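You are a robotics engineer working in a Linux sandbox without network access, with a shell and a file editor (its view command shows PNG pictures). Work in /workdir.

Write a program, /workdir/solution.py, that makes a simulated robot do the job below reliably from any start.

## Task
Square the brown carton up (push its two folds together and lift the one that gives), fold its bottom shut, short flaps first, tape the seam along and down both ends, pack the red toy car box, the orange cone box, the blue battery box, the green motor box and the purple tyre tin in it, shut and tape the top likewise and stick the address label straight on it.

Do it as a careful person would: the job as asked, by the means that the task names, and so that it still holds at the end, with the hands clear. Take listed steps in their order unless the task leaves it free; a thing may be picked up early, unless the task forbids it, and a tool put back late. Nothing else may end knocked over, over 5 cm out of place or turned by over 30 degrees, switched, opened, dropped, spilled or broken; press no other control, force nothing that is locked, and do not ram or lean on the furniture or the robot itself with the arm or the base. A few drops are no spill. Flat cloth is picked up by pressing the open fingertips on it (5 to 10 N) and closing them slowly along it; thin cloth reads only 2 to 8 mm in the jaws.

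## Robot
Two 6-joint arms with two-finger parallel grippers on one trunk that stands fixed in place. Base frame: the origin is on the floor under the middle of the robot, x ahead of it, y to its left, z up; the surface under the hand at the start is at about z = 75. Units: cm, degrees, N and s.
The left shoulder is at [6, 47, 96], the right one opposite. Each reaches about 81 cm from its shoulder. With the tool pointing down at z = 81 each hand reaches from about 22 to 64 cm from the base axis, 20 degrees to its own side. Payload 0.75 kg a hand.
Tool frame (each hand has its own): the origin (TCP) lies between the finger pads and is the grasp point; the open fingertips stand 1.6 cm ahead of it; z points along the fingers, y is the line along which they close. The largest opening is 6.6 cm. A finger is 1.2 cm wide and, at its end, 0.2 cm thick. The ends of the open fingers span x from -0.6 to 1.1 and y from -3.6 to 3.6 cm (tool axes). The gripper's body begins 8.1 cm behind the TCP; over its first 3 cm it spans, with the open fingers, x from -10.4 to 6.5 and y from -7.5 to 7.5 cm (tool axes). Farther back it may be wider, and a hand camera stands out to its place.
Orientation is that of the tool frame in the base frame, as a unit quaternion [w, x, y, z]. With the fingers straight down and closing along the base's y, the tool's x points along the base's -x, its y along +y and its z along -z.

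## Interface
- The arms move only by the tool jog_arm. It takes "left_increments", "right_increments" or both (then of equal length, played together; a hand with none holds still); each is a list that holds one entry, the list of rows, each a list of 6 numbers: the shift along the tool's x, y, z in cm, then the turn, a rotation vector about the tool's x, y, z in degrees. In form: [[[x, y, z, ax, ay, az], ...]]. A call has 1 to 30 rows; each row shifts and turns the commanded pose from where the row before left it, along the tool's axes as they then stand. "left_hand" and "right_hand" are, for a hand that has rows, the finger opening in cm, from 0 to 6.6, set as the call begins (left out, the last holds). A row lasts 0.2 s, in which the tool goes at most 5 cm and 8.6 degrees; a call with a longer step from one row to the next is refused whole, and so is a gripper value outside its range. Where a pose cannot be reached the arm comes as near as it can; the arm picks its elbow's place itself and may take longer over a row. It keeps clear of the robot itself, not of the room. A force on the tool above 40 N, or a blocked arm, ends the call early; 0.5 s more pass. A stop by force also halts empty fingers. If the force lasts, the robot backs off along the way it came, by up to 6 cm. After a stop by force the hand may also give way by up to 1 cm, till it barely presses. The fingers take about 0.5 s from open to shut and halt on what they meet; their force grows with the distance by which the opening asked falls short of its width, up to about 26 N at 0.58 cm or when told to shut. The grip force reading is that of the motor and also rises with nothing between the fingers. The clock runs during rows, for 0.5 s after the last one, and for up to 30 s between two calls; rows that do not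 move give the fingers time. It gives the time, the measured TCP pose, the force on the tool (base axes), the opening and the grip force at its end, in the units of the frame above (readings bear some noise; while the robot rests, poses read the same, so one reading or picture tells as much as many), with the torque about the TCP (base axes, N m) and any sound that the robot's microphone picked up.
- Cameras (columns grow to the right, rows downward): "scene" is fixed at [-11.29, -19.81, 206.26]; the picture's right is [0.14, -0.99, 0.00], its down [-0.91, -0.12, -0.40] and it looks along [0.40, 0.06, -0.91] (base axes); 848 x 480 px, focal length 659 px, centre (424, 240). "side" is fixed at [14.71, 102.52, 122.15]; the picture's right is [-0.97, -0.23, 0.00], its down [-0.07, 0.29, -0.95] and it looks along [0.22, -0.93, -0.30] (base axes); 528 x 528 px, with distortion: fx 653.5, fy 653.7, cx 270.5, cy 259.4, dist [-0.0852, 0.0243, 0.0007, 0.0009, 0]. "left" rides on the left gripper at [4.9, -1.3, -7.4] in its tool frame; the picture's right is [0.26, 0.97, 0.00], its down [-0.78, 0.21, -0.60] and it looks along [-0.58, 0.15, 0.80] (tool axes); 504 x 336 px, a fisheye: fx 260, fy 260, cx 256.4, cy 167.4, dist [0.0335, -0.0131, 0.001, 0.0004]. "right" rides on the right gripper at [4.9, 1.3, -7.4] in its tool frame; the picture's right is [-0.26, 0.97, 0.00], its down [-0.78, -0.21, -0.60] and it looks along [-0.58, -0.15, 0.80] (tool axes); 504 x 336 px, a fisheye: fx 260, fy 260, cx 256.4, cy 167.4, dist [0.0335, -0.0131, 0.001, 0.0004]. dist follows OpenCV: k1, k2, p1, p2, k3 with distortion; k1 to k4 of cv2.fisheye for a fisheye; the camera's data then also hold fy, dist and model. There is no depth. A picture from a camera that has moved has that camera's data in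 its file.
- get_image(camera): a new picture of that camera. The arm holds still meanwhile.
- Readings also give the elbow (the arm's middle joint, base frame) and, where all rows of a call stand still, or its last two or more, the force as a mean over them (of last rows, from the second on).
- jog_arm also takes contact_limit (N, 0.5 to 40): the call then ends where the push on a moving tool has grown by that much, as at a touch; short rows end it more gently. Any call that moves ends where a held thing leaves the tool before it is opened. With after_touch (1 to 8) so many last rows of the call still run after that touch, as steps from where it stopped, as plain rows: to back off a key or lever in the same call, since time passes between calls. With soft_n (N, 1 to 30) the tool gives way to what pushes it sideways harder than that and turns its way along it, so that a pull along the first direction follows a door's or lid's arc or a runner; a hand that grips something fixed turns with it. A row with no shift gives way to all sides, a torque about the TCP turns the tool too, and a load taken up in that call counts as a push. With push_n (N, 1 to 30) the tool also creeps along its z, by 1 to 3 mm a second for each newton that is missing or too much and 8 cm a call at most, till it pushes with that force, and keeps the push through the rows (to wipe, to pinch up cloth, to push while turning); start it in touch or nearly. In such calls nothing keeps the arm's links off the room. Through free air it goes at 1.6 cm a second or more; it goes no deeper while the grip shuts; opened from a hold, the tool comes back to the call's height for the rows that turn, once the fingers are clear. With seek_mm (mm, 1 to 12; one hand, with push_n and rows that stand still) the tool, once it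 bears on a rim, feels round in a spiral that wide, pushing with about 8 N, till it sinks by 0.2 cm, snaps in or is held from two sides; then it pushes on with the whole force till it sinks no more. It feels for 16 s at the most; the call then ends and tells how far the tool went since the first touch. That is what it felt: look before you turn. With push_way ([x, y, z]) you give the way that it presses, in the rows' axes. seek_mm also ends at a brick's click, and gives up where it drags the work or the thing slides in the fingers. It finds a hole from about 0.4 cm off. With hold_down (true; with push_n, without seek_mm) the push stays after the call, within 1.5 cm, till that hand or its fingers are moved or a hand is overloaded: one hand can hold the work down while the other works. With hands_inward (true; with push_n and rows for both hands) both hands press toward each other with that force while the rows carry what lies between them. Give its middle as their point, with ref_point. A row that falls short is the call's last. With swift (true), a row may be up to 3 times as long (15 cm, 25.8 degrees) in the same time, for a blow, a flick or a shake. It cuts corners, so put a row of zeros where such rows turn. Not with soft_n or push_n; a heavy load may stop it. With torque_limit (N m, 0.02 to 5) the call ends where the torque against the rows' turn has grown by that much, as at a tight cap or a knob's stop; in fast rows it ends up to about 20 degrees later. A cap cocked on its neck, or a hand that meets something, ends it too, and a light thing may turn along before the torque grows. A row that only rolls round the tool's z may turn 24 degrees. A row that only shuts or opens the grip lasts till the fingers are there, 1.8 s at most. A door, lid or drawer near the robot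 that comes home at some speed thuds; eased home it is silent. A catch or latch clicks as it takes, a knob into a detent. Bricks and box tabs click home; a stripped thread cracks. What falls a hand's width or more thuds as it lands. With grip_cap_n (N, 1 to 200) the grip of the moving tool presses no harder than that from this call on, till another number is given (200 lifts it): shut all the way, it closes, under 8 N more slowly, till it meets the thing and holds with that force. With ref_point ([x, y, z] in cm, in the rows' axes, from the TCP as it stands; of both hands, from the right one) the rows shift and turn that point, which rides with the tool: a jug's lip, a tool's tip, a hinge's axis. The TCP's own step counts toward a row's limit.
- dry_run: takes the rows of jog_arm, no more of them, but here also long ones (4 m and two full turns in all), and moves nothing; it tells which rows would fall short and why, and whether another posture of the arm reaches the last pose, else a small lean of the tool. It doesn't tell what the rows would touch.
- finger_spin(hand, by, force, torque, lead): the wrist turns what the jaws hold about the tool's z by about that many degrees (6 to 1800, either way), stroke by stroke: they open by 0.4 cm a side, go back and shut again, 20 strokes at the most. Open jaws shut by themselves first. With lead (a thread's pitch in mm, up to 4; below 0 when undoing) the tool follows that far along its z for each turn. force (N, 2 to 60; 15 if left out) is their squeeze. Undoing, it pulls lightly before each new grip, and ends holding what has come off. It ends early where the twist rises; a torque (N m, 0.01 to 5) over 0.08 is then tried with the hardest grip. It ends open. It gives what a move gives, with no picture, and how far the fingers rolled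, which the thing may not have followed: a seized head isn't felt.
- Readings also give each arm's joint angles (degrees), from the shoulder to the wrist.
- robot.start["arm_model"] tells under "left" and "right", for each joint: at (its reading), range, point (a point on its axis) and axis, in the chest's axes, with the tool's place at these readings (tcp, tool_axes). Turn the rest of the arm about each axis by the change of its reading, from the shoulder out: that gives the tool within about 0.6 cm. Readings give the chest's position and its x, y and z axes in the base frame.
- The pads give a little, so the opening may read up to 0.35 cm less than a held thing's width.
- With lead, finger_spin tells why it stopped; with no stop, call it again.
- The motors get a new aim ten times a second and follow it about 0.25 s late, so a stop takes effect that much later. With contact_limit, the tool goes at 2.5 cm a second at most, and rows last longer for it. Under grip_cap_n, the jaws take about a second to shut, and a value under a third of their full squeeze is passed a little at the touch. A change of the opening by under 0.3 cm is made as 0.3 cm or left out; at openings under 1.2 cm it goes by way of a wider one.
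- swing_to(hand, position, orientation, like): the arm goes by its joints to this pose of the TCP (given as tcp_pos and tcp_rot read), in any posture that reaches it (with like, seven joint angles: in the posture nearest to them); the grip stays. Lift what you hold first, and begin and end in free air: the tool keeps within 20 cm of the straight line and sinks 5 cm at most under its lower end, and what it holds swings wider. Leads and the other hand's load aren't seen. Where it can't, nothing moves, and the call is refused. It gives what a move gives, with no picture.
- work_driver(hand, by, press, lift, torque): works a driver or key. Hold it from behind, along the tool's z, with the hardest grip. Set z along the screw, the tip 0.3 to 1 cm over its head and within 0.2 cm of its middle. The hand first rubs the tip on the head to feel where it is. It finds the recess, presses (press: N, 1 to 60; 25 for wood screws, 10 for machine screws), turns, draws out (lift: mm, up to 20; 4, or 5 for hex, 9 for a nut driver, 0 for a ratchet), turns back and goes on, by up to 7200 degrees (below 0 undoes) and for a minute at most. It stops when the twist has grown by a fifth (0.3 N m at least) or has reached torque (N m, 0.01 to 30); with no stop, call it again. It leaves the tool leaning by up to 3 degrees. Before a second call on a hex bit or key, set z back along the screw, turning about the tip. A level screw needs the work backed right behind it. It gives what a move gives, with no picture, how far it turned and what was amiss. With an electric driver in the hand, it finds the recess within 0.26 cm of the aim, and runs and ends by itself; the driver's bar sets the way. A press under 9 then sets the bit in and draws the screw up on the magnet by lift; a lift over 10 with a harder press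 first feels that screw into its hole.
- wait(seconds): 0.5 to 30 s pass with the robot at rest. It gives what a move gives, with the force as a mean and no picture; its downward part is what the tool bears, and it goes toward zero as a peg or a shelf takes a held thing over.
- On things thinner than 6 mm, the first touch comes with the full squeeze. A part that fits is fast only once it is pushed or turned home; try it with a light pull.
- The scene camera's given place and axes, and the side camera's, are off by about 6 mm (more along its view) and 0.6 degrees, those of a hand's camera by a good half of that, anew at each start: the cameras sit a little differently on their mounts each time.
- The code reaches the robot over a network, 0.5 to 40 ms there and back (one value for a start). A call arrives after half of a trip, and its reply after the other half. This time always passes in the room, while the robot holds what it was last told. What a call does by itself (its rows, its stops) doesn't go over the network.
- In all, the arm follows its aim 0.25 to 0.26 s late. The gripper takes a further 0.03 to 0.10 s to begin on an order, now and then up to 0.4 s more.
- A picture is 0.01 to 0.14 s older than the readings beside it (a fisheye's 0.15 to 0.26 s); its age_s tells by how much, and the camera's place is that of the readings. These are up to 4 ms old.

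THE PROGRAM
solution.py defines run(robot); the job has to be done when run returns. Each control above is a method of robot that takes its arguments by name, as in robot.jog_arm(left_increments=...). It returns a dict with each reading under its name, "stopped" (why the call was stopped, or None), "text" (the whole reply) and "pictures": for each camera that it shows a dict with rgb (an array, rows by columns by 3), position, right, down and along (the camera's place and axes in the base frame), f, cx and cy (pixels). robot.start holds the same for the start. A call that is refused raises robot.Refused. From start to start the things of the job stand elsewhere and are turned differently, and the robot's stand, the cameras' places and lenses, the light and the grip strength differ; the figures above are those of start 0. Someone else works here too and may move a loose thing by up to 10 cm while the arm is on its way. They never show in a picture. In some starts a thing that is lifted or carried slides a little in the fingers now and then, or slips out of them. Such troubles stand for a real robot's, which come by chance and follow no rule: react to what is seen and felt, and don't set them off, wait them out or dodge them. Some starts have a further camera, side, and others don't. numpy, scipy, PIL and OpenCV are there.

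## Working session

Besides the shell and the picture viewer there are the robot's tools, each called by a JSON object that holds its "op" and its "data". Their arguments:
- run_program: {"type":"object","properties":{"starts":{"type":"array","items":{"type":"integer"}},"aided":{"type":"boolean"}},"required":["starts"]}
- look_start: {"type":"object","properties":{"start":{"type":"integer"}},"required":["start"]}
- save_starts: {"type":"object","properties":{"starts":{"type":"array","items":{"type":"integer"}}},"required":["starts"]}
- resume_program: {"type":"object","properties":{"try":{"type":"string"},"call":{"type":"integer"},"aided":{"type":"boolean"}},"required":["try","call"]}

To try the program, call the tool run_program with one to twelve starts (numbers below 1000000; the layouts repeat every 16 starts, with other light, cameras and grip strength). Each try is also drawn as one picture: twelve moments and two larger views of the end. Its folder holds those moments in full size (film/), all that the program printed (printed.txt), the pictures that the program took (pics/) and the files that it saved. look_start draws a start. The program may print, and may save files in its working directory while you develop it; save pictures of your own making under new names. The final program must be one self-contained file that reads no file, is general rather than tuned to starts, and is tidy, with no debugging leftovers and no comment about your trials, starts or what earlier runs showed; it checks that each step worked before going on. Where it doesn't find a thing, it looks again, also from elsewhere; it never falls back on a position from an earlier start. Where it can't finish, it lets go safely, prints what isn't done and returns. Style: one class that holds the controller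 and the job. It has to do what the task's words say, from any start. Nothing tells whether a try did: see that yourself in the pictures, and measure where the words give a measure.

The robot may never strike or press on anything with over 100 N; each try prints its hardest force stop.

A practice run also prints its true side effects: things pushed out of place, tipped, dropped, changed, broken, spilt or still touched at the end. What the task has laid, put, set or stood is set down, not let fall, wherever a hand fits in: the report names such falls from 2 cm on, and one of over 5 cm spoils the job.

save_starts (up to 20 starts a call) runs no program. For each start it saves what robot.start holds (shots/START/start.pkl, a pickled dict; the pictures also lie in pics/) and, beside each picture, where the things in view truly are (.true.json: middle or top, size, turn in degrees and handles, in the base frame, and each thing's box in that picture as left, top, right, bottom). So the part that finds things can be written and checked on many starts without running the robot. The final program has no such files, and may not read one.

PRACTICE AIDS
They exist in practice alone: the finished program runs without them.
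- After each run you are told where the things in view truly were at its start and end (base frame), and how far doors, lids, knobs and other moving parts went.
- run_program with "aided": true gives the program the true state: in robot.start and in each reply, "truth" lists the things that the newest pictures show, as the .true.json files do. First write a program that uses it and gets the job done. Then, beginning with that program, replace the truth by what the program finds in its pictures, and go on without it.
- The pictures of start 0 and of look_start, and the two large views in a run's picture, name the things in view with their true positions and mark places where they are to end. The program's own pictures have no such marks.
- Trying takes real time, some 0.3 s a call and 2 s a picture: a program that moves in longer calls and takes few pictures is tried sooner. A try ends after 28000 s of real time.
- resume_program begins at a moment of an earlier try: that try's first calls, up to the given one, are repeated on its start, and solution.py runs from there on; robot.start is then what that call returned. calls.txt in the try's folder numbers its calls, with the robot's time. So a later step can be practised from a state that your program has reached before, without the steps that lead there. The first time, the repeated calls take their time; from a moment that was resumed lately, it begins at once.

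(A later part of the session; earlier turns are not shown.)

```bash
cd /workdir && cat p/00_geo.py p/10_see.py
```

```text
"""Squares a flat carton up, folds and tapes its bottom, packs it, shuts and tapes its top and labels it.

Lengths are in cm and angles in degrees. A pose is a pair of a position and a matrix whose columns are the axes.
"""
import cv2
import numpy as np
from scipy.optimize import least_squares, minimize
from scipy.spatial.transform import Rotation

X, Y, Z = np.eye(3)
SIDE = {'left': 1, 'right': -1}
TABLE = 75.0
TRIES = 5                                               # of each step


def require(condition, complaint):
    if not condition:
        raise RuntimeError(complaint)


# ---------------------------------------------------------------- geometry

def vec(*values):
    return np.array(values, float)


def unit(v):
    return np.asarray(v, float) / np.linalg.norm(v)


def sin(angle):
    return np.sin(np.radians(angle))


def cos(angle):
    return np.cos(np.radians(angle))


def spin(vector):
    """The rotation that a rotation vector stands for."""
    return Rotation.from_rotvec(vector, degrees=True).as_matrix()


def turn(axis, angle):
    return spin(unit(axis) * angle)


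def spin_of(axes):
    return Rotation.from_matrix(axes).as_rotvec(degrees=True)


def heading(v):
    return np.degrees(np.arctan2(v[1], v[0]))


def wrapped(angle):
    return (angle + 180) % 360 - 180


def frame(z, y):
    """Axes with this z, and with y as near to the given one as can be."""
    z = unit(z)
    x = unit(np.cross(y, z))
    return np.column_stack([x, np.cross(z, x), z])


def pointing(azimuth, dip, roll=0):
    """Tool axes that point along an azimuth and dip under the level; at roll 0 the hand's camera is underneath."""
    return turn(Z, azimuth) @ frame([cos(dip), 0, -sin(dip)], Y) @ turn(Z, roll)


DOWN = pointing(0, 90)


def tip_at(point, axes, across=0.0):
    """The pose that puts the fingertips' middle, or a spot so far along the jaws' line, at the point."""
    return point - axes @ (TIP + across * Y), axes


def shifted(pose, by):
    return pose[0] + by, pose[1]


def pushing(pose, force):
    """The pose together with the force that the hand is to exert there."""
    return pose[0], pose[1], np.asarray(force, float)


def blend(a, b, t):
    force = sum(share * pose[2] for share, pose in ((1 - t, a), (t, b)) if len(pose) > 2) + np.zeros(3)
    return a[0] + (b[0] - a[0]) * t, a[1] @ spin(spin_of(a[1].T @ b[1]) * t), force


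def block(low, high, pitch=1.5):
    """Points on the faces of a box."""
    lines = [np.linspace(a, b, int(np.ceil((b - a) / pitch)) + 1) for a, b in zip(low, high)]
    points = np.stack(np.meshgrid(*lines), -1).reshape(-1, 3)
    return points[(np.isclose(points, low) | np.isclose(points, high)).any(1)]


# ---------------------------------------------------------------- the arms

LIMITS = vec((-175, -104, 8, -175, 4, -175), (175, 70, 178, 175, 126, 175))
FRICTION = vec(0.14, 0.60, 0.43, 0.14, 0.22, 0.18)      # lag of each joint behind its command
FRICTION_PER_LOAD = vec(0, 0.06, 0, 0.1, 0, 0)
SAG_PER_LOAD = vec(0, 0.2, 0.11, 0.48, 0.25, 0)
GIVE = vec(0.3, 0.3, 0.2, 0.8, 0.6, 3.3)                # how far each joint gives way to a torque of 1 N m
TIP = vec(0.25, 0, 1.6)                                 # the middle of the fingertips, in the tool's axes
BODY = [block((-3.3, -7.5, -10), (3.3, 7.5, -7.8)), block((3.5, -2.9, -9), (6.4, 2.9, -6.8)),
        block((-10.8, -2.2, -14), (-6, 2.2, -10)), block((-3, -3, -23), (3, 3, -10))]


def hand_parts(pose, opening):
    """Points on each of the fingers, the gripper's rail, its camera, its motor and the wrist."""
    fingers = [[(0.25 + x * (0.85 + 0.3 * back), y * (opening / 2 + outer * (0.2 + 0.42 * back)), 1.6 - back)
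                for back in range(9) for x in (-1, 0, 1) for outer in (0, 1)] for y in (-1, 1)]
    return [part @ pose[1].T + pose[0] for part in fingers + BODY]


def hand_points(pose, opening=6.6):
    return np.vstack(hand_parts(pose, opening))


def shoulder(hand):
    return vec(6, 47 * SIDE[hand], 96)


def links(hand, q):
    """The tool's pose at these joint angles, and each joint's point and axis."""
    sign, base = -SIDE[hand], shoulder(hand)
    out = vec(cos(sign * q[0]), sin(sign * q[0]), 0)
    across = vec(-out[1], out[0], 0)
    elbow = base + 30.59 * (out * sin(q[1] + 11.2) + Z * cos(q[1] + 11.2))
    fore = out * sin(q[1] + q[2]) + Z * cos(q[1] + q[2])
    wrist = elbow + 30 * fore
    bend = turn(fore, sign * q[3]) @ across
    z = turn(bend, q[4]) @ fore
    pose = wrist + 20 * z, frame(z, turn(z, sign * q[5]) @ bend)
    return (pose, np.array([base, base, elbow, wrist, wrist, wrist]),
            np.array([sign * Z, across, across, sign * fore, bend, sign * z]))


def forward(hand, q):
    return links(hand, q)[0]


def inverse(hand, pose):
    """The joint angles that give this pose, or None where it is too far off."""
    (point, axes), sign = pose[:2], -SIDE[hand]
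    z, y = axes[:, 2], axes[:, 1]
    reach = point - 20 * z - shoulder(hand)
    span = np.linalg.norm(reach)
    if not 5 < span < 60.5:
        return None
    out = unit(reach * (1, 1, 0))
    across = vec(-out[1], out[0], 0)
    upper = np.degrees(np.arctan2(reach @ out, reach[2]) - np.arccos((30.59 ** 2 + span ** 2 - 900) / (61.18 * span)))
    fore = (reach - 30.59 * (out * sin(upper) + Z * cos(upper))) / 30
    under = np.cross(across, fore)
    roll = heading((z @ under, z @ across))
    bend = across * cos(roll) - under * sin(roll)
    return vec(sign * heading(out), upper - 11.2, heading((fore[2], fore @ out)) % 360 - upper + 11.2, sign * roll,
               np.degrees(np.arccos(np.clip(z @ fore, -1, 1))), sign * heading((bend @ y, np.cross(bend, y) @ z)))


def leeway(hand, pose, offset=0):
    """How far the nearest joint is from its limit at this pose; negative where the pose is out of reach."""
    q = inverse(hand, pose)
    return -99.0 if q is None else np.min((q - offset - LIMITS) * ((1,), (-1,)))


def easiest(hand, poses):
    """The first of the poses that is well within the joints' limits, or else the one that is most so."""
    return max(poses, key=lambda pose: min(leeway(hand, pose), 15))


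def lead(hand, q, way, forces=()):
    """What the joints' commands must be ahead by, against friction and weight and to exert forces at points of the tool."""
    (point, axes), points, pins = links(hand, q)

    def torques(where, force):
        return (np.cross(where - points, force / 100) * pins).sum(1)

    load = sum(torques(middle, -9.81 * mass * Z) * (np.arange(6) < count)
               for middle, mass, count in (((points[1] + points[2]) / 2, 0.9, 2), ((points[2] + points[3]) / 2, 0.8, 3),
                                           (point - 10 * axes[:, 2], 0.9, 6)))
    return ((FRICTION + FRICTION_PER_LOAD * np.abs(load)) * way - SAG_PER_LOAD * load
            + GIVE * sum(torques(point + axes @ where, force) for where, force in forces))


# ---------------------------------------------------------------- cameras

def pixel(camera, points):
    """Where points fall in a camera's picture."""
    local = (np.asarray(points, float) - camera['position']) @ camera['axes']
    k = camera.get('dist')
    if camera.get('model') == 'fisheye':
        radius = np.hypot(local[..., 0], local[..., 1]) + 1e-9
        angle = np.arctan2(radius, local[..., 2])
        bent = angle * (1 + k[0] * angle ** 2 + k[1] * angle ** 4 + k[2] * angle ** 6 + k[3] * angle ** 8)
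        flat = local[..., :2] * (np.where(angle < 1.4, bent, 9) / radius)[..., None]
    else:
        flat = local[..., :2] / np.maximum(local[..., 2:], 1)
        if k is not None:
            square = (flat ** 2).sum(-1, keepdims=True)
            flat = flat * (1 + k[0] * square + k[1] * square ** 2)
    return flat * (camera['f'], camera.get('fy', camera['f'])) + (camera['cx'], camera['cy'])


def nudged(camera, error):
    """The camera moved by three lengths and turned by three angles, along and about its own axes."""
    return {**camera, 'position': camera['position'] + camera['axes'] @ error[:3],
            'axes': camera['axes'] @ spin(error[3:])}


def grid(middle, axes, half, scale):
    """Points on a rectangle, scale to a cm: columns run along the first axis, rows along the second."""
    a, b = np.meshgrid(*[np.arange(-round(h * scale), round(h * scale) + 1) / scale for h in half])
    return middle + a[..., None] * axes[:, 0] + b[..., None] * axes[:, 1]


def sample(camera, points, image=None):
    """The picture's colours, or those of an image like it, at a grid of points."""
    at = pixel(camera, points).astype('float32')
    return cv2.remap(camera['rgb'] if image is None else image, at[..., 0], at[..., 1], cv2.INTER_LINEAR)


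def cast(camera, points, origin, normal=Z):
    """Where the camera's rays through the points meet a plane whose normal points toward it."""
    rays = points - camera['position']
    return camera['position'] + rays * (((origin - camera['position']) @ normal) / np.minimum(rays @ normal, -0.5))[..., None]


# ---------------------------------------------------------------- colours and outlines

WOOD = vec(1.116, 1, 0.719)                             # the table's colour, which serves as a white balance
COLOURS = {'red': (0, 18, 0.42, 9), 'orange': (40, 19, 0.55, 9), 'blue': (-108, 25, 0.35, 9),
           'green': (145, 35, 0.3, 9), 'purple': (-62, 25, 0.35, 9), 'brown': (46, 13, 0.2, 0.7),
           'amber': (21, 38, 0.55, 9),
           'grey': (-127, 45, 0.07, 0.3), 'yellow': (75, 22, 0.17, 0.7)}    # hue, its leeway, least and most chroma


def balance(views):
    """What a camera's colours must be multiplied by, going by the bare wood in its pictures."""
    plane = grid(vec(48, -5, TABLE), np.eye(3), (20, 60), 1)
    logs = np.log(np.vstack([sample(seen, plane, cv2.blur(seen['rgb'], (3, 3))).reshape(-1, 3) for seen in views]) + 0.5)
    ratios = logs[logs[:, 1] > 3.7] - logs[logs[:, 1] > 3.7, 1:2]
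    ratios = ratios[(np.abs(ratios - np.log(WOOD)) < (0.25, 1, 0.2)).all(1)]
    wood = np.percentile(ratios, 20, axis=0)
    for _ in range(8):
        wood = np.median(ratios[np.abs(ratios[:, 0] - wood[0]) < 0.04], axis=0)
    return WOOD / np.exp(wood)


def tint(rgb, gains):
    """Hue, chroma and the brightness beside that of wood and card; glare changes neither of the first two."""
    red, green, blue = cv2.split(cv2.GaussianBlur((rgb * gains).astype('float32'), (0, 0), 0.7))
    hue, chroma = heading((red - green, green - blue)), np.hypot(red - green, green - blue)
    light = (red + green + blue) / 3 + 2
    level = np.percentile(np.append(light[(np.abs(hue - 60) < 22) & (chroma > 0.2 * light) & (light > 30)], 90), 65)
    return hue, chroma / np.minimum(light, level), light / level


def likeness(seen, colour):
    """From 1 for the colour down to -1 for another; greys, as of the robot or of print, hardly count."""
    hue, chroma, light = seen['tint']
    if colour == 'white':
        depth = np.minimum((light - 1.2) / 0.35, (0.2 - chroma / light) / 0.06)
    else:
        middle, slack, least, most = COLOURS[colour]
        depth = np.minimum((slack - np.abs(wrapped(hue - middle))) / 6,
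                           np.minimum(chroma - least, most - chroma) / (0.25 * least))
    other = np.interp(chroma / np.maximum(light, 1) ** 2, (0.15, 0.25), (0.25, 1))
    return ((np.clip(0.5 + depth / 2, 0, 1) * (1 + other) - other) * seen['clear']).astype('float32')


def unhidden(seen, solids):
    """1 for the pixels that none of the convex solids covers, else 0."""
    mask = np.ones(seen['rgb'].shape[:2], 'uint8')
    for points in solids:
        cv2.fillConvexPoly(mask, cv2.convexHull(np.round(pixel(seen, points)).astype('int32')), 0)
    return mask


def corners(low, high):
    return block(low, high, 1000)


def slab(length, width, low, high):
    return corners((-length / 2, -width / 2, low), (length / 2, width / 2, high))


def drum(radius, low, high):
    return np.array([(radius * cos(a), radius * sin(a), z) for a in range(0, 360, 20) for z in (low, high)])


def spot(place):
    """The pose on the table that a place, which is x, y and a heading, stands for."""
    return vec(place[0], place[1], TABLE), turn(Z, place[2])


def within(place, points):
    """Points given in the axes of a place, in the base's."""
    middle, axes = spot(place)
    return middle + np.asarray(points, float) @ axes.T


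def outline(camera, solids, plane):
    """How much of each cell of a grid the convex solids cover, as the camera sees them."""
    mask, cell = np.zeros(plane.shape[:2], 'uint8'), np.array([plane[0, 1], plane[1, 0]]) - plane[0, 0]
    normal = unit(np.cross(*cell))
    for points in solids:
        flat = (cast(camera, points, plane[0, 0], normal) - plane[0, 0]) @ cell.T / (cell[0] @ cell[0])
        cv2.fillConvexPoly(mask, cv2.convexHull(np.round(flat * 16).astype('int32')), 255, cv2.LINE_AA, 4)
    return mask.astype('float32') / 255


def rim(mask, width):
    return cv2.dilate(mask, np.ones((2 * width + 1,) * 2, 'uint8')) - mask


def search(seen, colour, solids, middle, reach, headings, scale=3):
    """The place within reach of the middle where the solids best cover a patch of the colour."""
    points = np.vstack(solids)
    height, radius = TABLE + points[:, 2].mean(), np.ceil(np.linalg.norm(np.ptp(points, axis=0)) * 0.7 + 2)
    middle, reach = vec(*middle[:2], height), np.broadcast_to(reach, 2)
    weights = sample(seen, grid(middle, np.eye(3), reach + radius, scale), likeness(seen, colour))
    plane, best = grid(middle, np.eye(3), (radius, radius), scale), []
    for angle in headings:
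        mask = outline(seen, [within((*middle[:2], angle), points) for points in solids], plane)
        _, score, _, at = cv2.minMaxLoc(cv2.matchTemplate(weights, mask - 0.7 * rim(mask, scale), cv2.TM_CCORR))
        best.append((score, *(middle[:2] + vec(*at) / scale - reach), angle))
    return vec(*max(best)[1:])


def facing(seen, colour, solids, scale=6):
    """A grid about the solids that faces the camera, and what each cell adds to a score in square cm of the colour."""
    points = np.vstack(solids)
    middle = (points.min(0) + points.max(0)) / 2
    axes = frame(seen['position'] - middle, seen['axes'][:, 1])
    flat = (cast(seen, points, middle, axes[:, 2]) - middle) @ axes
    plane = grid(middle, axes, np.minimum(np.abs(flat).max(0)[:2] + 4, 45), scale)
    return plane, sample(seen, plane, likeness(seen, colour)) / scale ** 2


def agreement(views, colour, solids):
    """The score of the solids' outline in all views, and the share of it that shows the colour in the best view."""
    score = share = 0
    for seen in views:
        plane, weights = facing(seen, colour, solids)
        mask = outline(seen, solids, plane)
        score += np.vdot(mask, weights)
        share = max(share, np.vdot(mask, weights > 0) / (max(np.vdot(mask, weights != 0), mask.sum() / 2) + 1))
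    return score, share


def fit(views, colour, model, guess, steps):
    """Adjusts the figures that shape and place a model's solids till they cover the colour; gives them and the agreement."""
    layers = [(seen, *facing(seen, colour, model(guess))) for seen in views]

    def cost(change):
        solids = model(guess + change * steps)
        return 0.02 * change @ change - sum(np.vdot(outline(seen, solids, plane), weights) for seen, plane, weights in layers)

    change = np.zeros(len(guess))
    for size in (1, -0.5, 0.25):
        simplex = change + size * np.vstack([0 * change, np.eye(len(change))])
        change = minimize(cost, change, method='Nelder-Mead',
                          options={'initial_simplex': simplex, 'xatol': 0.03, 'fatol': 1}).x
    return guess + change * steps, *agreement(views, colour, model(guess + change * steps))


def match(views, looks, around, reach, turned):
    """Like fit, for the place of a thing with these looks that is within reach of a place and turned by so much at most."""
    colour, solids = looks
    headings = around[2] + np.linspace(-turned, turned, 2 * round(turned / 7) + 1)
    return max((fit(views, colour, lambda at: [within(at, points) for points in solids],
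                    search(seen, colour, solids, around, reach, headings), vec(0.5, 0.5, 4)) for seen in views),
               key=lambda result: result[1])


def apart(a, b):
    return np.linalg.norm(a[:2] - b[:2])


# ---------------------------------------------------------------- the things

GOODS = {'red box': (8.5, 4.0, 3.6), 'orange box': (7.0, 4.2, 3.2), 'blue box': (6.0, 3.1, 3.6),
         'green box': (5.0, 3.6, 3.0), 'purple tin': (4.9, 4.9, 3.6)}
SLOTS = {'red box': (5.7, 2.4), 'orange box': (-5.7, 3.15), 'blue box': (0, 3.6),        # along the seam and across it
         'green box': (-5.6, -3.9), 'purple tin': (0.2, -4.0)}
LOOKS = {'carton': ('brown', [slab(25.4, 37.2, 0.2, 0.8)]),      # colour, and the solids that have it
         'tray': ('grey', [slab(23, 24, 0.2, 1.1)]),
         'label': ('white', [slab(11.4, 7.6, 7.48, 7.52)]),
         'tape gun': ('red', [drum(3.7, 5.3, 5.4), corners((-19.3, -4.0, 1.8), (-6.1, -2.0, 4.0))]),
         **{name: (name.split()[0], [drum(length / 2, 0.2, 0.2 + height) if length == width
                                     else slab(length, width, 0.2, 0.2 + height)])
            for name, (length, width, height) in GOODS.items()}}
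BULK = {'platform': [corners((-42, -62, 0), (17.5, 62, 8.3))],   # solids to keep clear of, if not those above
        'table': [corners((42, -70, 0), (90, 70, 12)), corners((49, -70, 0), (90, 70, 27)), corners((29, 28, 0), (90, 70, 15))],
        'label': [slab(11.4, 7.6, 0, 7.6), slab(12, 12, 0, 7.6) + 2.6 * X],
        'tape gun': [slab(10.8, 6, 0, 5.5), slab(6, 10.8, 0, 5.5), slab(8.8, 8.8, 0, 5.5),
                     corners((-19.5, -4.2, 0), (0, -1.8, 4.2)), corners((-8.5, -4, 0), (0, 1.5, 1)),
                     corners((0, -7.2, 0), (11.8, 0, 5.5))]}
MARKS = {'carton': [((x, y, z), (2, 2)) for x in (-12.5, 12.5) for y, z in ((18.4, 0.7), (-18.4, 0.9), (3.6, 1))]
                   + [((x, 3.6, 1.1), (2.3, 2)) for x in (-5, 5)],      # level patches to recognise, and half sizes
         'tray': [((x, y, 0.9), (2, 2)) for x in (-11, 11) for y in (-11.5, 11.5)],
         'label': [((x, 0, 7.5), (2.5, 3.4)) for x in (-3, 3)],
         'tape gun': [((0, 0, 5.4), (4, 4))],
         **{name: [((0, 0, 0.4 + height), vec(length, width) * (0.35 if length == width else 0.45))]
            for name, (length, width, height) in GOODS.items()}}

GUN_GRASP, GUN_MIDDLE, ROLLER = vec(-8.4, -3, 2.3), vec(0, -1, 2.9), vec(10.5, -5.7, 2.9)      # in the gun's axes
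SWING = 37.0                                            # how far it swings down in the hand, till its butt meets the camera
GUN = [drum(5.3, 0.5, 5.3), LOOKS['tape gun'][1][1],                                         # roll, handle and tape
       np.array([(x, y, z) for x, y in ((5, 1.3), (9.4, -6.6), (9.8, -6.8)) for z in (0.5, 5.3)])]

UPRIGHT = np.eye(3)                                     # the carton's own x runs along its seam, z to its upper end
LYING = np.column_stack([Y, -Z, -X])
OPEN, AJAR, SHUT = (0, 0, 0, 0), (90, 90, 40, 40), (90, 90, 90, 90)      # of an end's far, near, left and right flap
SEAM, NEAR, FAR = 0, -1, 1                              # the faces that the tape runs over
WALL, TOP = 12.6, 1.9                                   # where the roller's axis lies on them
RIM = 4.65                                              # from the carton's middle to its short flaps' hinges


def panels(axes, upper, lower, square=90):
    """The walls and flaps of the carton with these axes, about its middle."""
    sheets = []
    for index, (out, apart, half, high) in enumerate(((X, 11.3, 7.5, RIM), (-X, 11.3, 7.5, RIM),
                                                      (Y, 7.8, 11, 5.1), (-Y, 7.8, 11, 5.1))):
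        hinges = [out * apart + np.outer((-half, half), np.cross(Z, out)) + end * high * Z for end in (1, -1)]
        sheets.append(np.vstack(hinges))
        for hinge, end, angle in zip(hinges, (1, -1), (upper[index], lower[index])):
            sheets.append(np.vstack([hinge, hinge + 7.65 * (end * Z * cos(angle) - out * sin(angle))]))
    shear = np.column_stack([X, vec(cos(square), sin(square), 0), Z])
    return np.array(sheets) @ (axes @ shear).T


def resting(solids):
    return [points - np.vstack(solids)[:, 2].min() * Z for points in solids]


def gun_pose(at):
    """The pose of the gun that rests on the table at a place, pitched and rolled by two more angles."""
    axes = turn(Z, at[2]) @ turn(Y, at[3]) @ turn(X, at[4])
    return vec(at[0], at[1], TABLE - (np.vstack(BULK['tape gun']) @ axes[2]).min()), axes


def gun_solids(at):
    middle, axes = gun_pose(at)
    return [middle + points @ axes.T for points in GUN]


def lie_of_gun(views, around, reach):
    """The place, pitch and roll of the gun that lies within reach of a place, or None if its red handle does not show there."""
    starts = [np.r_[match(views, ('amber', [points - TABLE * Z for points in gun_solids((0, 0, 0, *lie))]), around, reach, 175)[0], lie]
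              for lie in ((0, 0), (30, 0), (0, 180), (30, 180), (-5, 90), (-20, -90), (20, -90))]
    at = max((fit(views, 'amber', gun_solids, start, vec(0.7, 0.7, 4, 5, 8)) for start in starts), key=lambda result: result[1])[0]
    return at if agreement(views, 'red', gun_solids(at)[1:2])[1] > 0.45 else None


def recognise(reference, seen, middle, axes, half, reach, scale=5):
    """The pixel at which a level patch of the reference picture shows in another picture, or None."""
    distance = np.linalg.norm(middle - seen['position'])
    if distance > 65 or not np.all(np.abs(pixel(seen, middle) / (seen['cx'], seen['cy']) - 1) < 1):
        return None
    pattern = sample(reference, grid(middle, axes, half, scale))
    scores = cv2.matchTemplate(sample(seen, grid(middle, axes, np.add(half, reach), scale)),
                               cv2.GaussianBlur(pattern, (0, 0), distance / 100), cv2.TM_CCOEFF_NORMED)
    _, best, _, (column, row) = cv2.minMaxLoc(scores)
    if best < 0.72 or not (0 < row < scores.shape[0] - 1 and 0 < column < scores.shape[1] - 1):
        return None
    at = [index + (a - c) / (2 * (a - 2 * b + c) - 1e-6)
          for index, (a, b, c) in ((column, scores[row, column - 1:column + 2]), (row, scores[row - 1:row + 2, column]))]
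    return pixel(seen, middle + axes[:, :2] @ (at - (vec(*scores.shape[::-1]) - 1) / 2) / scale)
```

```bash
cd /workdir && cat p/20_move.py p/25_cal.py
```

```text
class Packer:
    """Controls the robot and does the job."""

    def __init__(self, robot):
        self.robot, self.last = robot, robot.start
        self.offset = {hand: np.zeros(6) for hand in SIDE}       # true joint angles less their readings
        self.camera_error = {name: np.zeros(6) for name in ('scene', *SIDE)}
        self.way = {hand: np.zeros(6) for hand in SIDE}          # the way in which each joint last went
        self.aim, self.sent, self.mount = {}, {}, {}
        self.load = {hand: np.zeros((0, 3)) for hand in SIDE}    # points on what a hand holds, in its axes
        self.weight = {hand: [] for hand in SIDE}                # where and with what force it bears that
        self.contact = dict.fromkeys(SIDE, TIP)                  # where it exerts forces
        self.held = {}                                           # what a hand holds, and how to put it down
        self.place = {'platform': np.zeros(3)}
        self.looks, self.gun_home, self.gun_astray = dict(LOOKS), None, False
        self.attitude = self.upper = self.lower = self.former = self.no_amber = None
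        self.gains = {name: np.ones(3) for name in self.camera_error}
        for hand in SIDE:
            point, axes = self.aim[hand] = self.pose(hand)
            seen = robot.start['pictures'][hand]
            self.mount[hand] = (axes.T @ (seen['position'] - point),
                                axes.T @ np.column_stack([seen['right'], seen['down'], seen['along']]))
            self.rebase(hand)

    # ------------------------------------------------------------ moving

    def reading(self, hand):
        return np.delete(np.array(self.last[hand + '_joint angles'], float), 2)

    def pose(self, hand):
        return forward(hand, self.reading(hand) + self.offset[hand])

    def tip(self, hand, across=0.0):
        """Where the fingertips' middle is, or a spot so far along the jaws' line."""
        point, axes = self.pose(hand)
        return point + axes @ (TIP + across * Y)

    def lag(self, hand):
        """How far the point with which the hand bears on things is from where it was sent."""
        (point, axes), aim = self.pose(hand), self.aim[hand]
        return point - aim[0] + (axes - aim[1]) @ self.contact[hand]

    def opening(self, hand):
        return self.last[hand + '_opening']

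    def rebase(self, hand):
        """Takes the hand to be free, so that the next move makes up for what it is off by."""
        q = self.reading(hand)
        self.sent[hand] = forward(hand, q + lead(hand, q, self.way[hand], self.weight[hand]))

    def plan(self, hand, poses):
        """For each pose the ways in which the joints then strive, and the command that gets the hand there."""
        def joints(pose, force):
            q, forces = inverse(hand, pose) - self.offset[hand], [*self.weight[hand], (self.contact[hand], force)]
            return q, forces, q + lead(hand, q, 0, forces)

        steps, way = [], self.way[hand]
        before = joints(self.aim[hand], blend(self.aim[hand], self.aim[hand], 0)[2])[2]
        for pose in poses:
            require(leeway(hand, pose, self.offset[hand]) >= 1, f'the {hand} hand cannot reach {np.round(pose[0])}')
            q, forces, urge = joints(pose, pose[2])
            require(np.abs(urge - before).max() <= 90, f'the {hand} wrist would have to flip at {np.round(pose[0])}')
            way, before = np.clip(way + (urge - before) / 0.1, -1, 1), urge
            steps.append((pose, way, forward(hand, q + lead(hand, q, way, forces))))
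        return steps

    def go(self, left=None, right=None, step=3.0, angle=7.0, touching=(), **options):
        """Moves the hands together along straight lines through their poses; tells whether nothing stopped them.

        Hands that push, or are touching something, keep their command, and so go on pressing.
        """
        routes = {hand: route if isinstance(route, list) else [route]
                  for hand, route in (('left', left), ('right', right)) if route is not None}
        tracks = {hand: [self.aim[hand]] for hand in routes}
        for index in range(max(map(len, routes.values()))):
            legs = {hand: (tracks[hand][-1], route[min(index, len(route) - 1)]) for hand, route in routes.items()}
            count = 1 + int(max(max(np.linalg.norm(b[0] - a[0]) / step, np.linalg.norm(spin_of(a[1].T @ b[1])) / angle,
                                    np.linalg.norm(blend(a, b, 1)[2] - blend(a, b, 0)[2]) / 3)
                                for a, b in legs.values()) - 1e-6)
            for hand, (a, b) in legs.items():
                tracks[hand] += [blend(a, b, (i + 1) / count) for i in range(count)]
        plans = {hand: self.plan(hand, track[1:]) for hand, track in tracks.items()}
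        rows = {hand: [] for hand in plans}
        for steps in zip(*plans.values()):
            legs = {hand: (self.sent[hand], command) for hand, (_, _, command) in zip(plans, steps)}
            count = 1 + int(max(max(np.linalg.norm(b[0] - a[0]) / 4.9, np.linalg.norm(spin_of(a[1].T @ b[1])) / 8.5)
                                for a, b in legs.values()))
            if len(next(iter(rows.values()))) + count > 30 and not self.send(rows, options):
                return False
            for hand, state in zip(plans, steps):
                poses = [blend(*legs[hand], i / count) for i in range(count + 1)]
                rows[hand] += [np.r_[a[1].T @ (b[0] - a[0]), spin_of(a[1].T @ b[1])].tolist() for a, b in zip(poses, poses[1:])]
                self.aim[hand], self.way[hand], self.sent[hand] = state
        if not self.send(rows, options):
            return False
        for hand in plans:
            if hand not in touching and not self.aim[hand][2].any():
                self.rebase(hand)
        return True

    def send(self, rows, options):
        """Plays the rows and empties them."""
        self.last = self.robot.jog_arm(**{hand + '_increments': [list(rows[hand])] for hand in rows}, **options)
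        stopped = self.last['stopped'] or any(np.linalg.norm(self.lag(hand)) > 9 for hand in rows)
        for hand, (name, _) in self.held.items():
            require(self.opening(hand) > 1, f'the {name} has slipped')
        for hand in rows:
            rows[hand].clear()
            if stopped:
                self.aim[hand] = self.pose(hand)
                self.rebase(hand)
        return not stopped

    def move(self, left=None, right=None, **options):
        """Like go, for moves that nothing should stop."""
        require(self.go(left, right, **options), f'an arm was stopped on its way ({self.last["stopped"]})')

    def grip(self, hand, opening, rows=4, **options):
        self.move(**{hand: [self.aim[hand]] * rows, hand + '_hand': opening}, **options)

    def touch(self, hand, pose, way=-Z, most=3.0, needed=True, firm=0.5):
        """Feels from a pose along a way till the hand is held back; tells how far from the pose that is."""
        for depth in np.arange(0.6, most, 0.4):
            self.move(**{hand: shifted(pose, depth * way)}, step=0.5, touching=[hand])
            behind, force = -self.lag(hand) @ way, -way @ self.last[hand + '_force']
            if behind > firm or behind > 0.15 and force > 20:
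                return depth - behind
        require(not needed, f'the {hand} hand feels nothing at {np.round(pose[0])}')
        return most

    def gaps(self, points, ignored=()):
        """For each solid around, how far each point lies outside it in x, y and z."""
        for name in self.place.keys() - set(ignored):
            middle, axes = spot(self.place[name])
            local = (points - middle) @ axes
            solids = BULK.get(name) or [np.vstack(self.looks[name][1])]
            if name == 'carton' and self.former:
                solids.append(np.vstack(resting(panels(*self.former))))
            for solid in solids:
                yield np.maximum(solid.min(0) - (0, 0, 99) - local, local - solid.max(0))

    def room(self, points, *ignored):
        """The least distance from the points to the things around; negative where they are inside one."""
        return min((np.linalg.norm(np.maximum(gap, 0), axis=1) + np.minimum(gap.max(1), 0)).min()
                   for gap in self.gaps(points, ignored))

    def deficit(self, hand, pose):
        """How much higher the hand and its load would have to be to pass clear over everything."""
        points = np.vstack([hand_points(pose), self.load[hand] @ pose[1].T + pose[0]])
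        return 2 + max(np.max(-gap[gap[:, :2].max(1) < 1.5, 2], initial=TABLE - points[:, 2].min())
                       for gap in self.gaps(points))

    def route(self, hand, goal):
        """Poses that take the hand to the goal by its joints, raised where something is in the way."""
        require(leeway(hand, goal) >= 0, f'the {hand} hand cannot reach {np.round(goal[0])}')
        start = self.aim[hand]
        ends = [shifted(pose, max(0, self.deficit(hand, pose)) * Z) for pose in (start, goal)]
        a, b = [inverse(hand, high if leeway(hand, high) > 0 else low) for high, low in zip(ends, (start, goal))]
        fine = [forward(hand, q) for q in np.linspace(a, b, 40)]
        cost = np.cumsum([0] + [max(np.linalg.norm(v[0] - u[0]) / 4.0, np.linalg.norm(spin_of(u[1].T @ v[1])) / 7.0,
                                    np.abs(b - a).max() / 39 / 10.0) for u, v in zip(fine, fine[1:])])
        share = np.interp(np.linspace(0, cost[-1], int(cost[-1]) + 2), cost, np.linspace(0, 1, 40))
        poses = [forward(hand, a + (b - a) * t) for t in share]
        need = np.maximum([self.deficit(hand, pose) for pose in poses], 0)
        index = np.arange(len(need))
        lift = np.maximum((need - 1.5 * np.abs(index - index[:, None])).max(1), 0)
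        return [shifted(pose, up * Z) for pose, up in zip(poses, lift)] + [goal]

    def travel(self, left=None, right=None, **options):
        """Takes hands through free air to poses that can be come down on."""
        goals = {'left': left, 'right': right}
        self.move(**{hand: self.route(hand, goal) for hand, goal in goals.items() if goal is not None},
                  step=4.5, angle=8.0, **options)

    def park(self, *hands):
        """Draws the hands, or both, back over the robot's own platform, out of the scene camera's view."""
        self.travel(**{hand: (vec(8, 29 * SIDE[hand], 104), pointing(-90 * SIDE[hand], 80)) for hand in hands or SIDE})

    # ------------------------------------------------------------ taking pictures

    def look(self, name):
        """A new picture, with the camera's true place."""
        if name in SIDE:
            self.last = self.robot.wait(seconds=0.5)
        seen = dict(self.robot.get_image(camera=name)['pictures'][name], name=name)
        seen['told'] = np.array(seen['position'], float), np.column_stack([seen['right'], seen['down'], seen['along']])
        seen['tint'] = tint(seen['rgb'], self.gains[name])
        seen['readings'] = {hand: self.reading(hand) for hand in SIDE}
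        seen = self.placed(seen, self.offset, self.camera_error)
        parts = []
        for hand in SIDE:
            pose, joints, _ = links(hand, self.reading(hand) + self.offset[hand])
            if name == hand:
                parts += hand_parts(pose, self.opening(hand))[:2]
            elif name == 'scene':
                ball = drum(4, -3, 3)
                parts += hand_parts(pose, self.opening(hand)) + [np.vstack([joints[i] + ball, joints[i + 1] + ball]) for i in (1, 2)]
        return {**seen, 'clear': unhidden(seen, parts)}

    def placed(self, seen, offset, camera_error):
        """The picture with the place that its camera has, given these errors of the joints and the cameras."""
        name, (point, axes) = seen['name'], seen['told']
        if name in SIDE:
            tool, tool_axes = forward(name, seen['readings'][name] + offset[name])
            point, axes = tool + tool_axes @ self.mount[name][0], tool_axes @ self.mount[name][1]
        return nudged({**seen, 'position': point, 'axes': axes}, camera_error[name])

    def viewpoint(self, hand, target, axes, distance):
        """The pose with these axes in which the hand's camera sees the target beyond the fingers."""
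        return target - axes @ (distance * unit([-0.4, 0.1 * SIDE[hand], 0.91]) + self.mount[hand][0]), axes

    def vantage(self, hand, target, toward, distance):
        """A free pose in which the hand's camera sees the target from as near to a direction as can be."""
        poses = [self.viewpoint(hand, target, pointing(azimuth, dip, roll), distance)
                 for azimuth in range(-180, 180, 15) for dip in (30, 45, 60, 75) for roll in range(-135, 136, 45)]
        for pose in sorted(poses, key=lambda pose: -(pose[0] + pose[1] @ self.mount[hand][0]) @ toward):
            if leeway(hand, pose) > 15 and self.deficit(hand, pose) <= 0:
                return pose
        raise RuntimeError(f'the {hand} hand cannot look at {np.round(target)}')

    # ------------------------------------------------------------ finding things

    def find(self, name, views, reach=12, turned=20):
        """Looks for a thing around its place in these pictures; tells whether it shows there."""
        place, _, share = match(views, self.looks[name], self.place[name], reach, turned)
        if share > 0.5:
            self.place[name] = place
        return share > 0.5

    def seek(self, name, views, reach=12, turned=20):
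        """Finds a thing in these pictures, or else farther off and from elsewhere; gives the pictures that showed it."""
        for toward in ((0, 0, 1), (-1, 0, 1), (0, 1, 1), (0, -1, 1), None):
            if self.find(name, views, reach, turned):
                return views
            require(toward, f'the {name} is not to be seen')
            hand, reach, turned = 'left' if self.place[name][1] > -5 else 'right', np.maximum(reach, 20), max(turned, 45)
            self.park()
            views = [self.look('scene')]
            self.travel(**{hand: self.vantage(hand, spot(self.place[name])[0], unit(toward), 45), hand + '_hand': 6.6})
            views.append(self.look(hand))

    def confirm(self, name):
        """Makes sure from above that a thing has not been moved since it was found."""
        views, before = [self.look('scene')], self.place[name]
        colour, solids = self.looks[name]
        place, score, _ = match(views, self.looks[name], before, 12, 14)
        gain = score - agreement(views, colour, [within(before, points) for points in solids])[0]
        self.say('confirm', apart(place, before), gain, cams=())
        if apart(place, before) > 1.5 and gain > 40:
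            self.place[name] = place
            raise RuntimeError(f'the {name} has been moved')

    def take_stock(self, overview):
        """Finds the table's edge and the things of the job."""
        plane = grid(vec(35, -5, TABLE), np.eye(3), (22, 55), 4)
        wood = np.percentile(sample(overview, plane, likeness(overview, 'yellow')), 75, axis=0)
        self.place['table'] = vec(plane[0, np.argmin(np.cumsum(wood - 0.3)), 0], 0, 0)
        for name, middle, reach, turned in (('carton', (45, -15), (20, 30), 45), ('purple tin', (42, 10), (24, 35), 0),
                                            ('label', (55, 5), (22, 35), 40), ('tape gun', (48, -48), (20, 22), 50)):
            self.place[name] = vec(*middle, 0)
            self.seek(name, [overview], reach, turned)
        for name in GOODS:
            self.place[name] = self.place['purple tin']
            self.seek(name, [overview], 22, 90)
        self.place['tray'] = np.mean([self.place[name] for name in GOODS], axis=0) * (1, 1, 0)
        self.seek('tray', [overview], 8, 90)

    def get_bearings(self):
        """Finds the things, and learns where the hands and the cameras truly are."""
        for _ in range(3):
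            self.park()
            self.gains['scene'] = balance([self.look('scene')])
            overview, views = self.look('scene'), []
            self.take_stock(overview)
            amber = cv2.dilate((likeness(overview, 'amber') > 0).astype('uint8'), np.ones((7, 7)))
            self.no_amber = amber * unhidden(overview, [within(self.place['tape gun'], slab(44, 14, 0, 6))]) == 0
            for hand, share, tilts in (
                    ('left', 0.3, ((0, 40, -120), (-60, 60, 0), (-120, 40, -120), (30, 40, 120), (-90, 40, 120), (0, 60, -60))),
                    ('right', 0.7, ((60, 60, 0), (90, 60, -60), (0, 45, 120), (-30, 60, -120), (120, 40, 120), (90, 40, -120)))):
                target = spot((1 - share) * self.place['tray'] + share * self.place['carton'])[0]
                for tilt in tilts:
                    pose = self.viewpoint(hand, target, pointing(*tilt), 34)
                    if leeway(hand, pose) > 4 and self.deficit(hand, pose) < 0:
                        self.travel(**{hand: pose})
                        views.append(self.look(hand))
                self.gains[hand] = balance([seen for seen in views if seen['name'] == hand])
                self.park(hand)
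            if self.calibrate(overview, views):
                return self.take_stock(self.look('scene'))
        raise RuntimeError('the cameras do not agree')

    def calibrate(self, overview, views):
        """Finds the errors of joints and cameras that make the views agree with the overview; tells whether they do."""
        spreads = np.r_[[1.2, 0.6, 0.8, 2.5, 1.6, 0.8] * 2, [0.5, 0.5, 0.8, 0.5, 0.5, 0.5], [0.3] * 12]
        marks = [(pixel(overview, within(self.place[name], point)), within(self.place[name], point), name, half)
                 for name in MARKS for point, half in MARKS[name]]
        first = np.array([mark[1] for mark in marks])

        def arranged(errors):
            parts = (errors * spreads).reshape(5, 6)
            offset, camera_error = dict(zip(SIDE, parts)), dict(zip(('scene', *SIDE), parts[2:]))
            scene, *hands = [self.placed(seen, offset, camera_error) for seen in (overview, *views)]
            rays = (first - overview['position']) @ overview['axes'] @ scene['axes'].T
            return offset, camera_error, scene, hands, cast(scene, scene['position'] + rays, first)

        def misses(errors):
            *_, hands, points = arranged(errors)
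            return np.vstack([pixel(seen, points[list(found)]) - np.reshape(list(found.values()), (-1, 2))
                              for seen, found in zip(hands, sightings)])

        def residuals(errors):
            miss = misses(errors) / tolerance
            square = (miss ** 2).sum(1, keepdims=True) + 1e-9
            return np.append(2 * miss * np.sqrt(np.log1p(square) / square), errors)

        errors = np.zeros(len(spreads))
        for reach, tolerances in ((6, (12, 4)), (2, (2,)), (1, (1.5,))):
            _, _, scene, hands, points = arranged(errors)
            sightings = [{index: at for index, (point, (_, _, name, half)) in enumerate(zip(points, marks))
                          if (at := recognise(scene, seen, point, turn(Z, self.place[name][2]), half, reach)) is not None}
                         for seen in hands]
            for tolerance in tolerances:
                errors = least_squares(residuals, errors, ftol=1e-4).x
        self.offset, self.camera_error = arranged(errors)[:2]
        for hand in SIDE:
            self.aim[hand] = self.pose(hand)
        owners = np.repeat([seen['name'] for seen in views], [len(found) for found in sightings])
        good = np.linalg.norm(misses(errors), axis=1) < 2
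        return all(good[owners == hand].sum() >= max(12, 0.6 * (owners == hand).sum()) for hand in SIDE)
```

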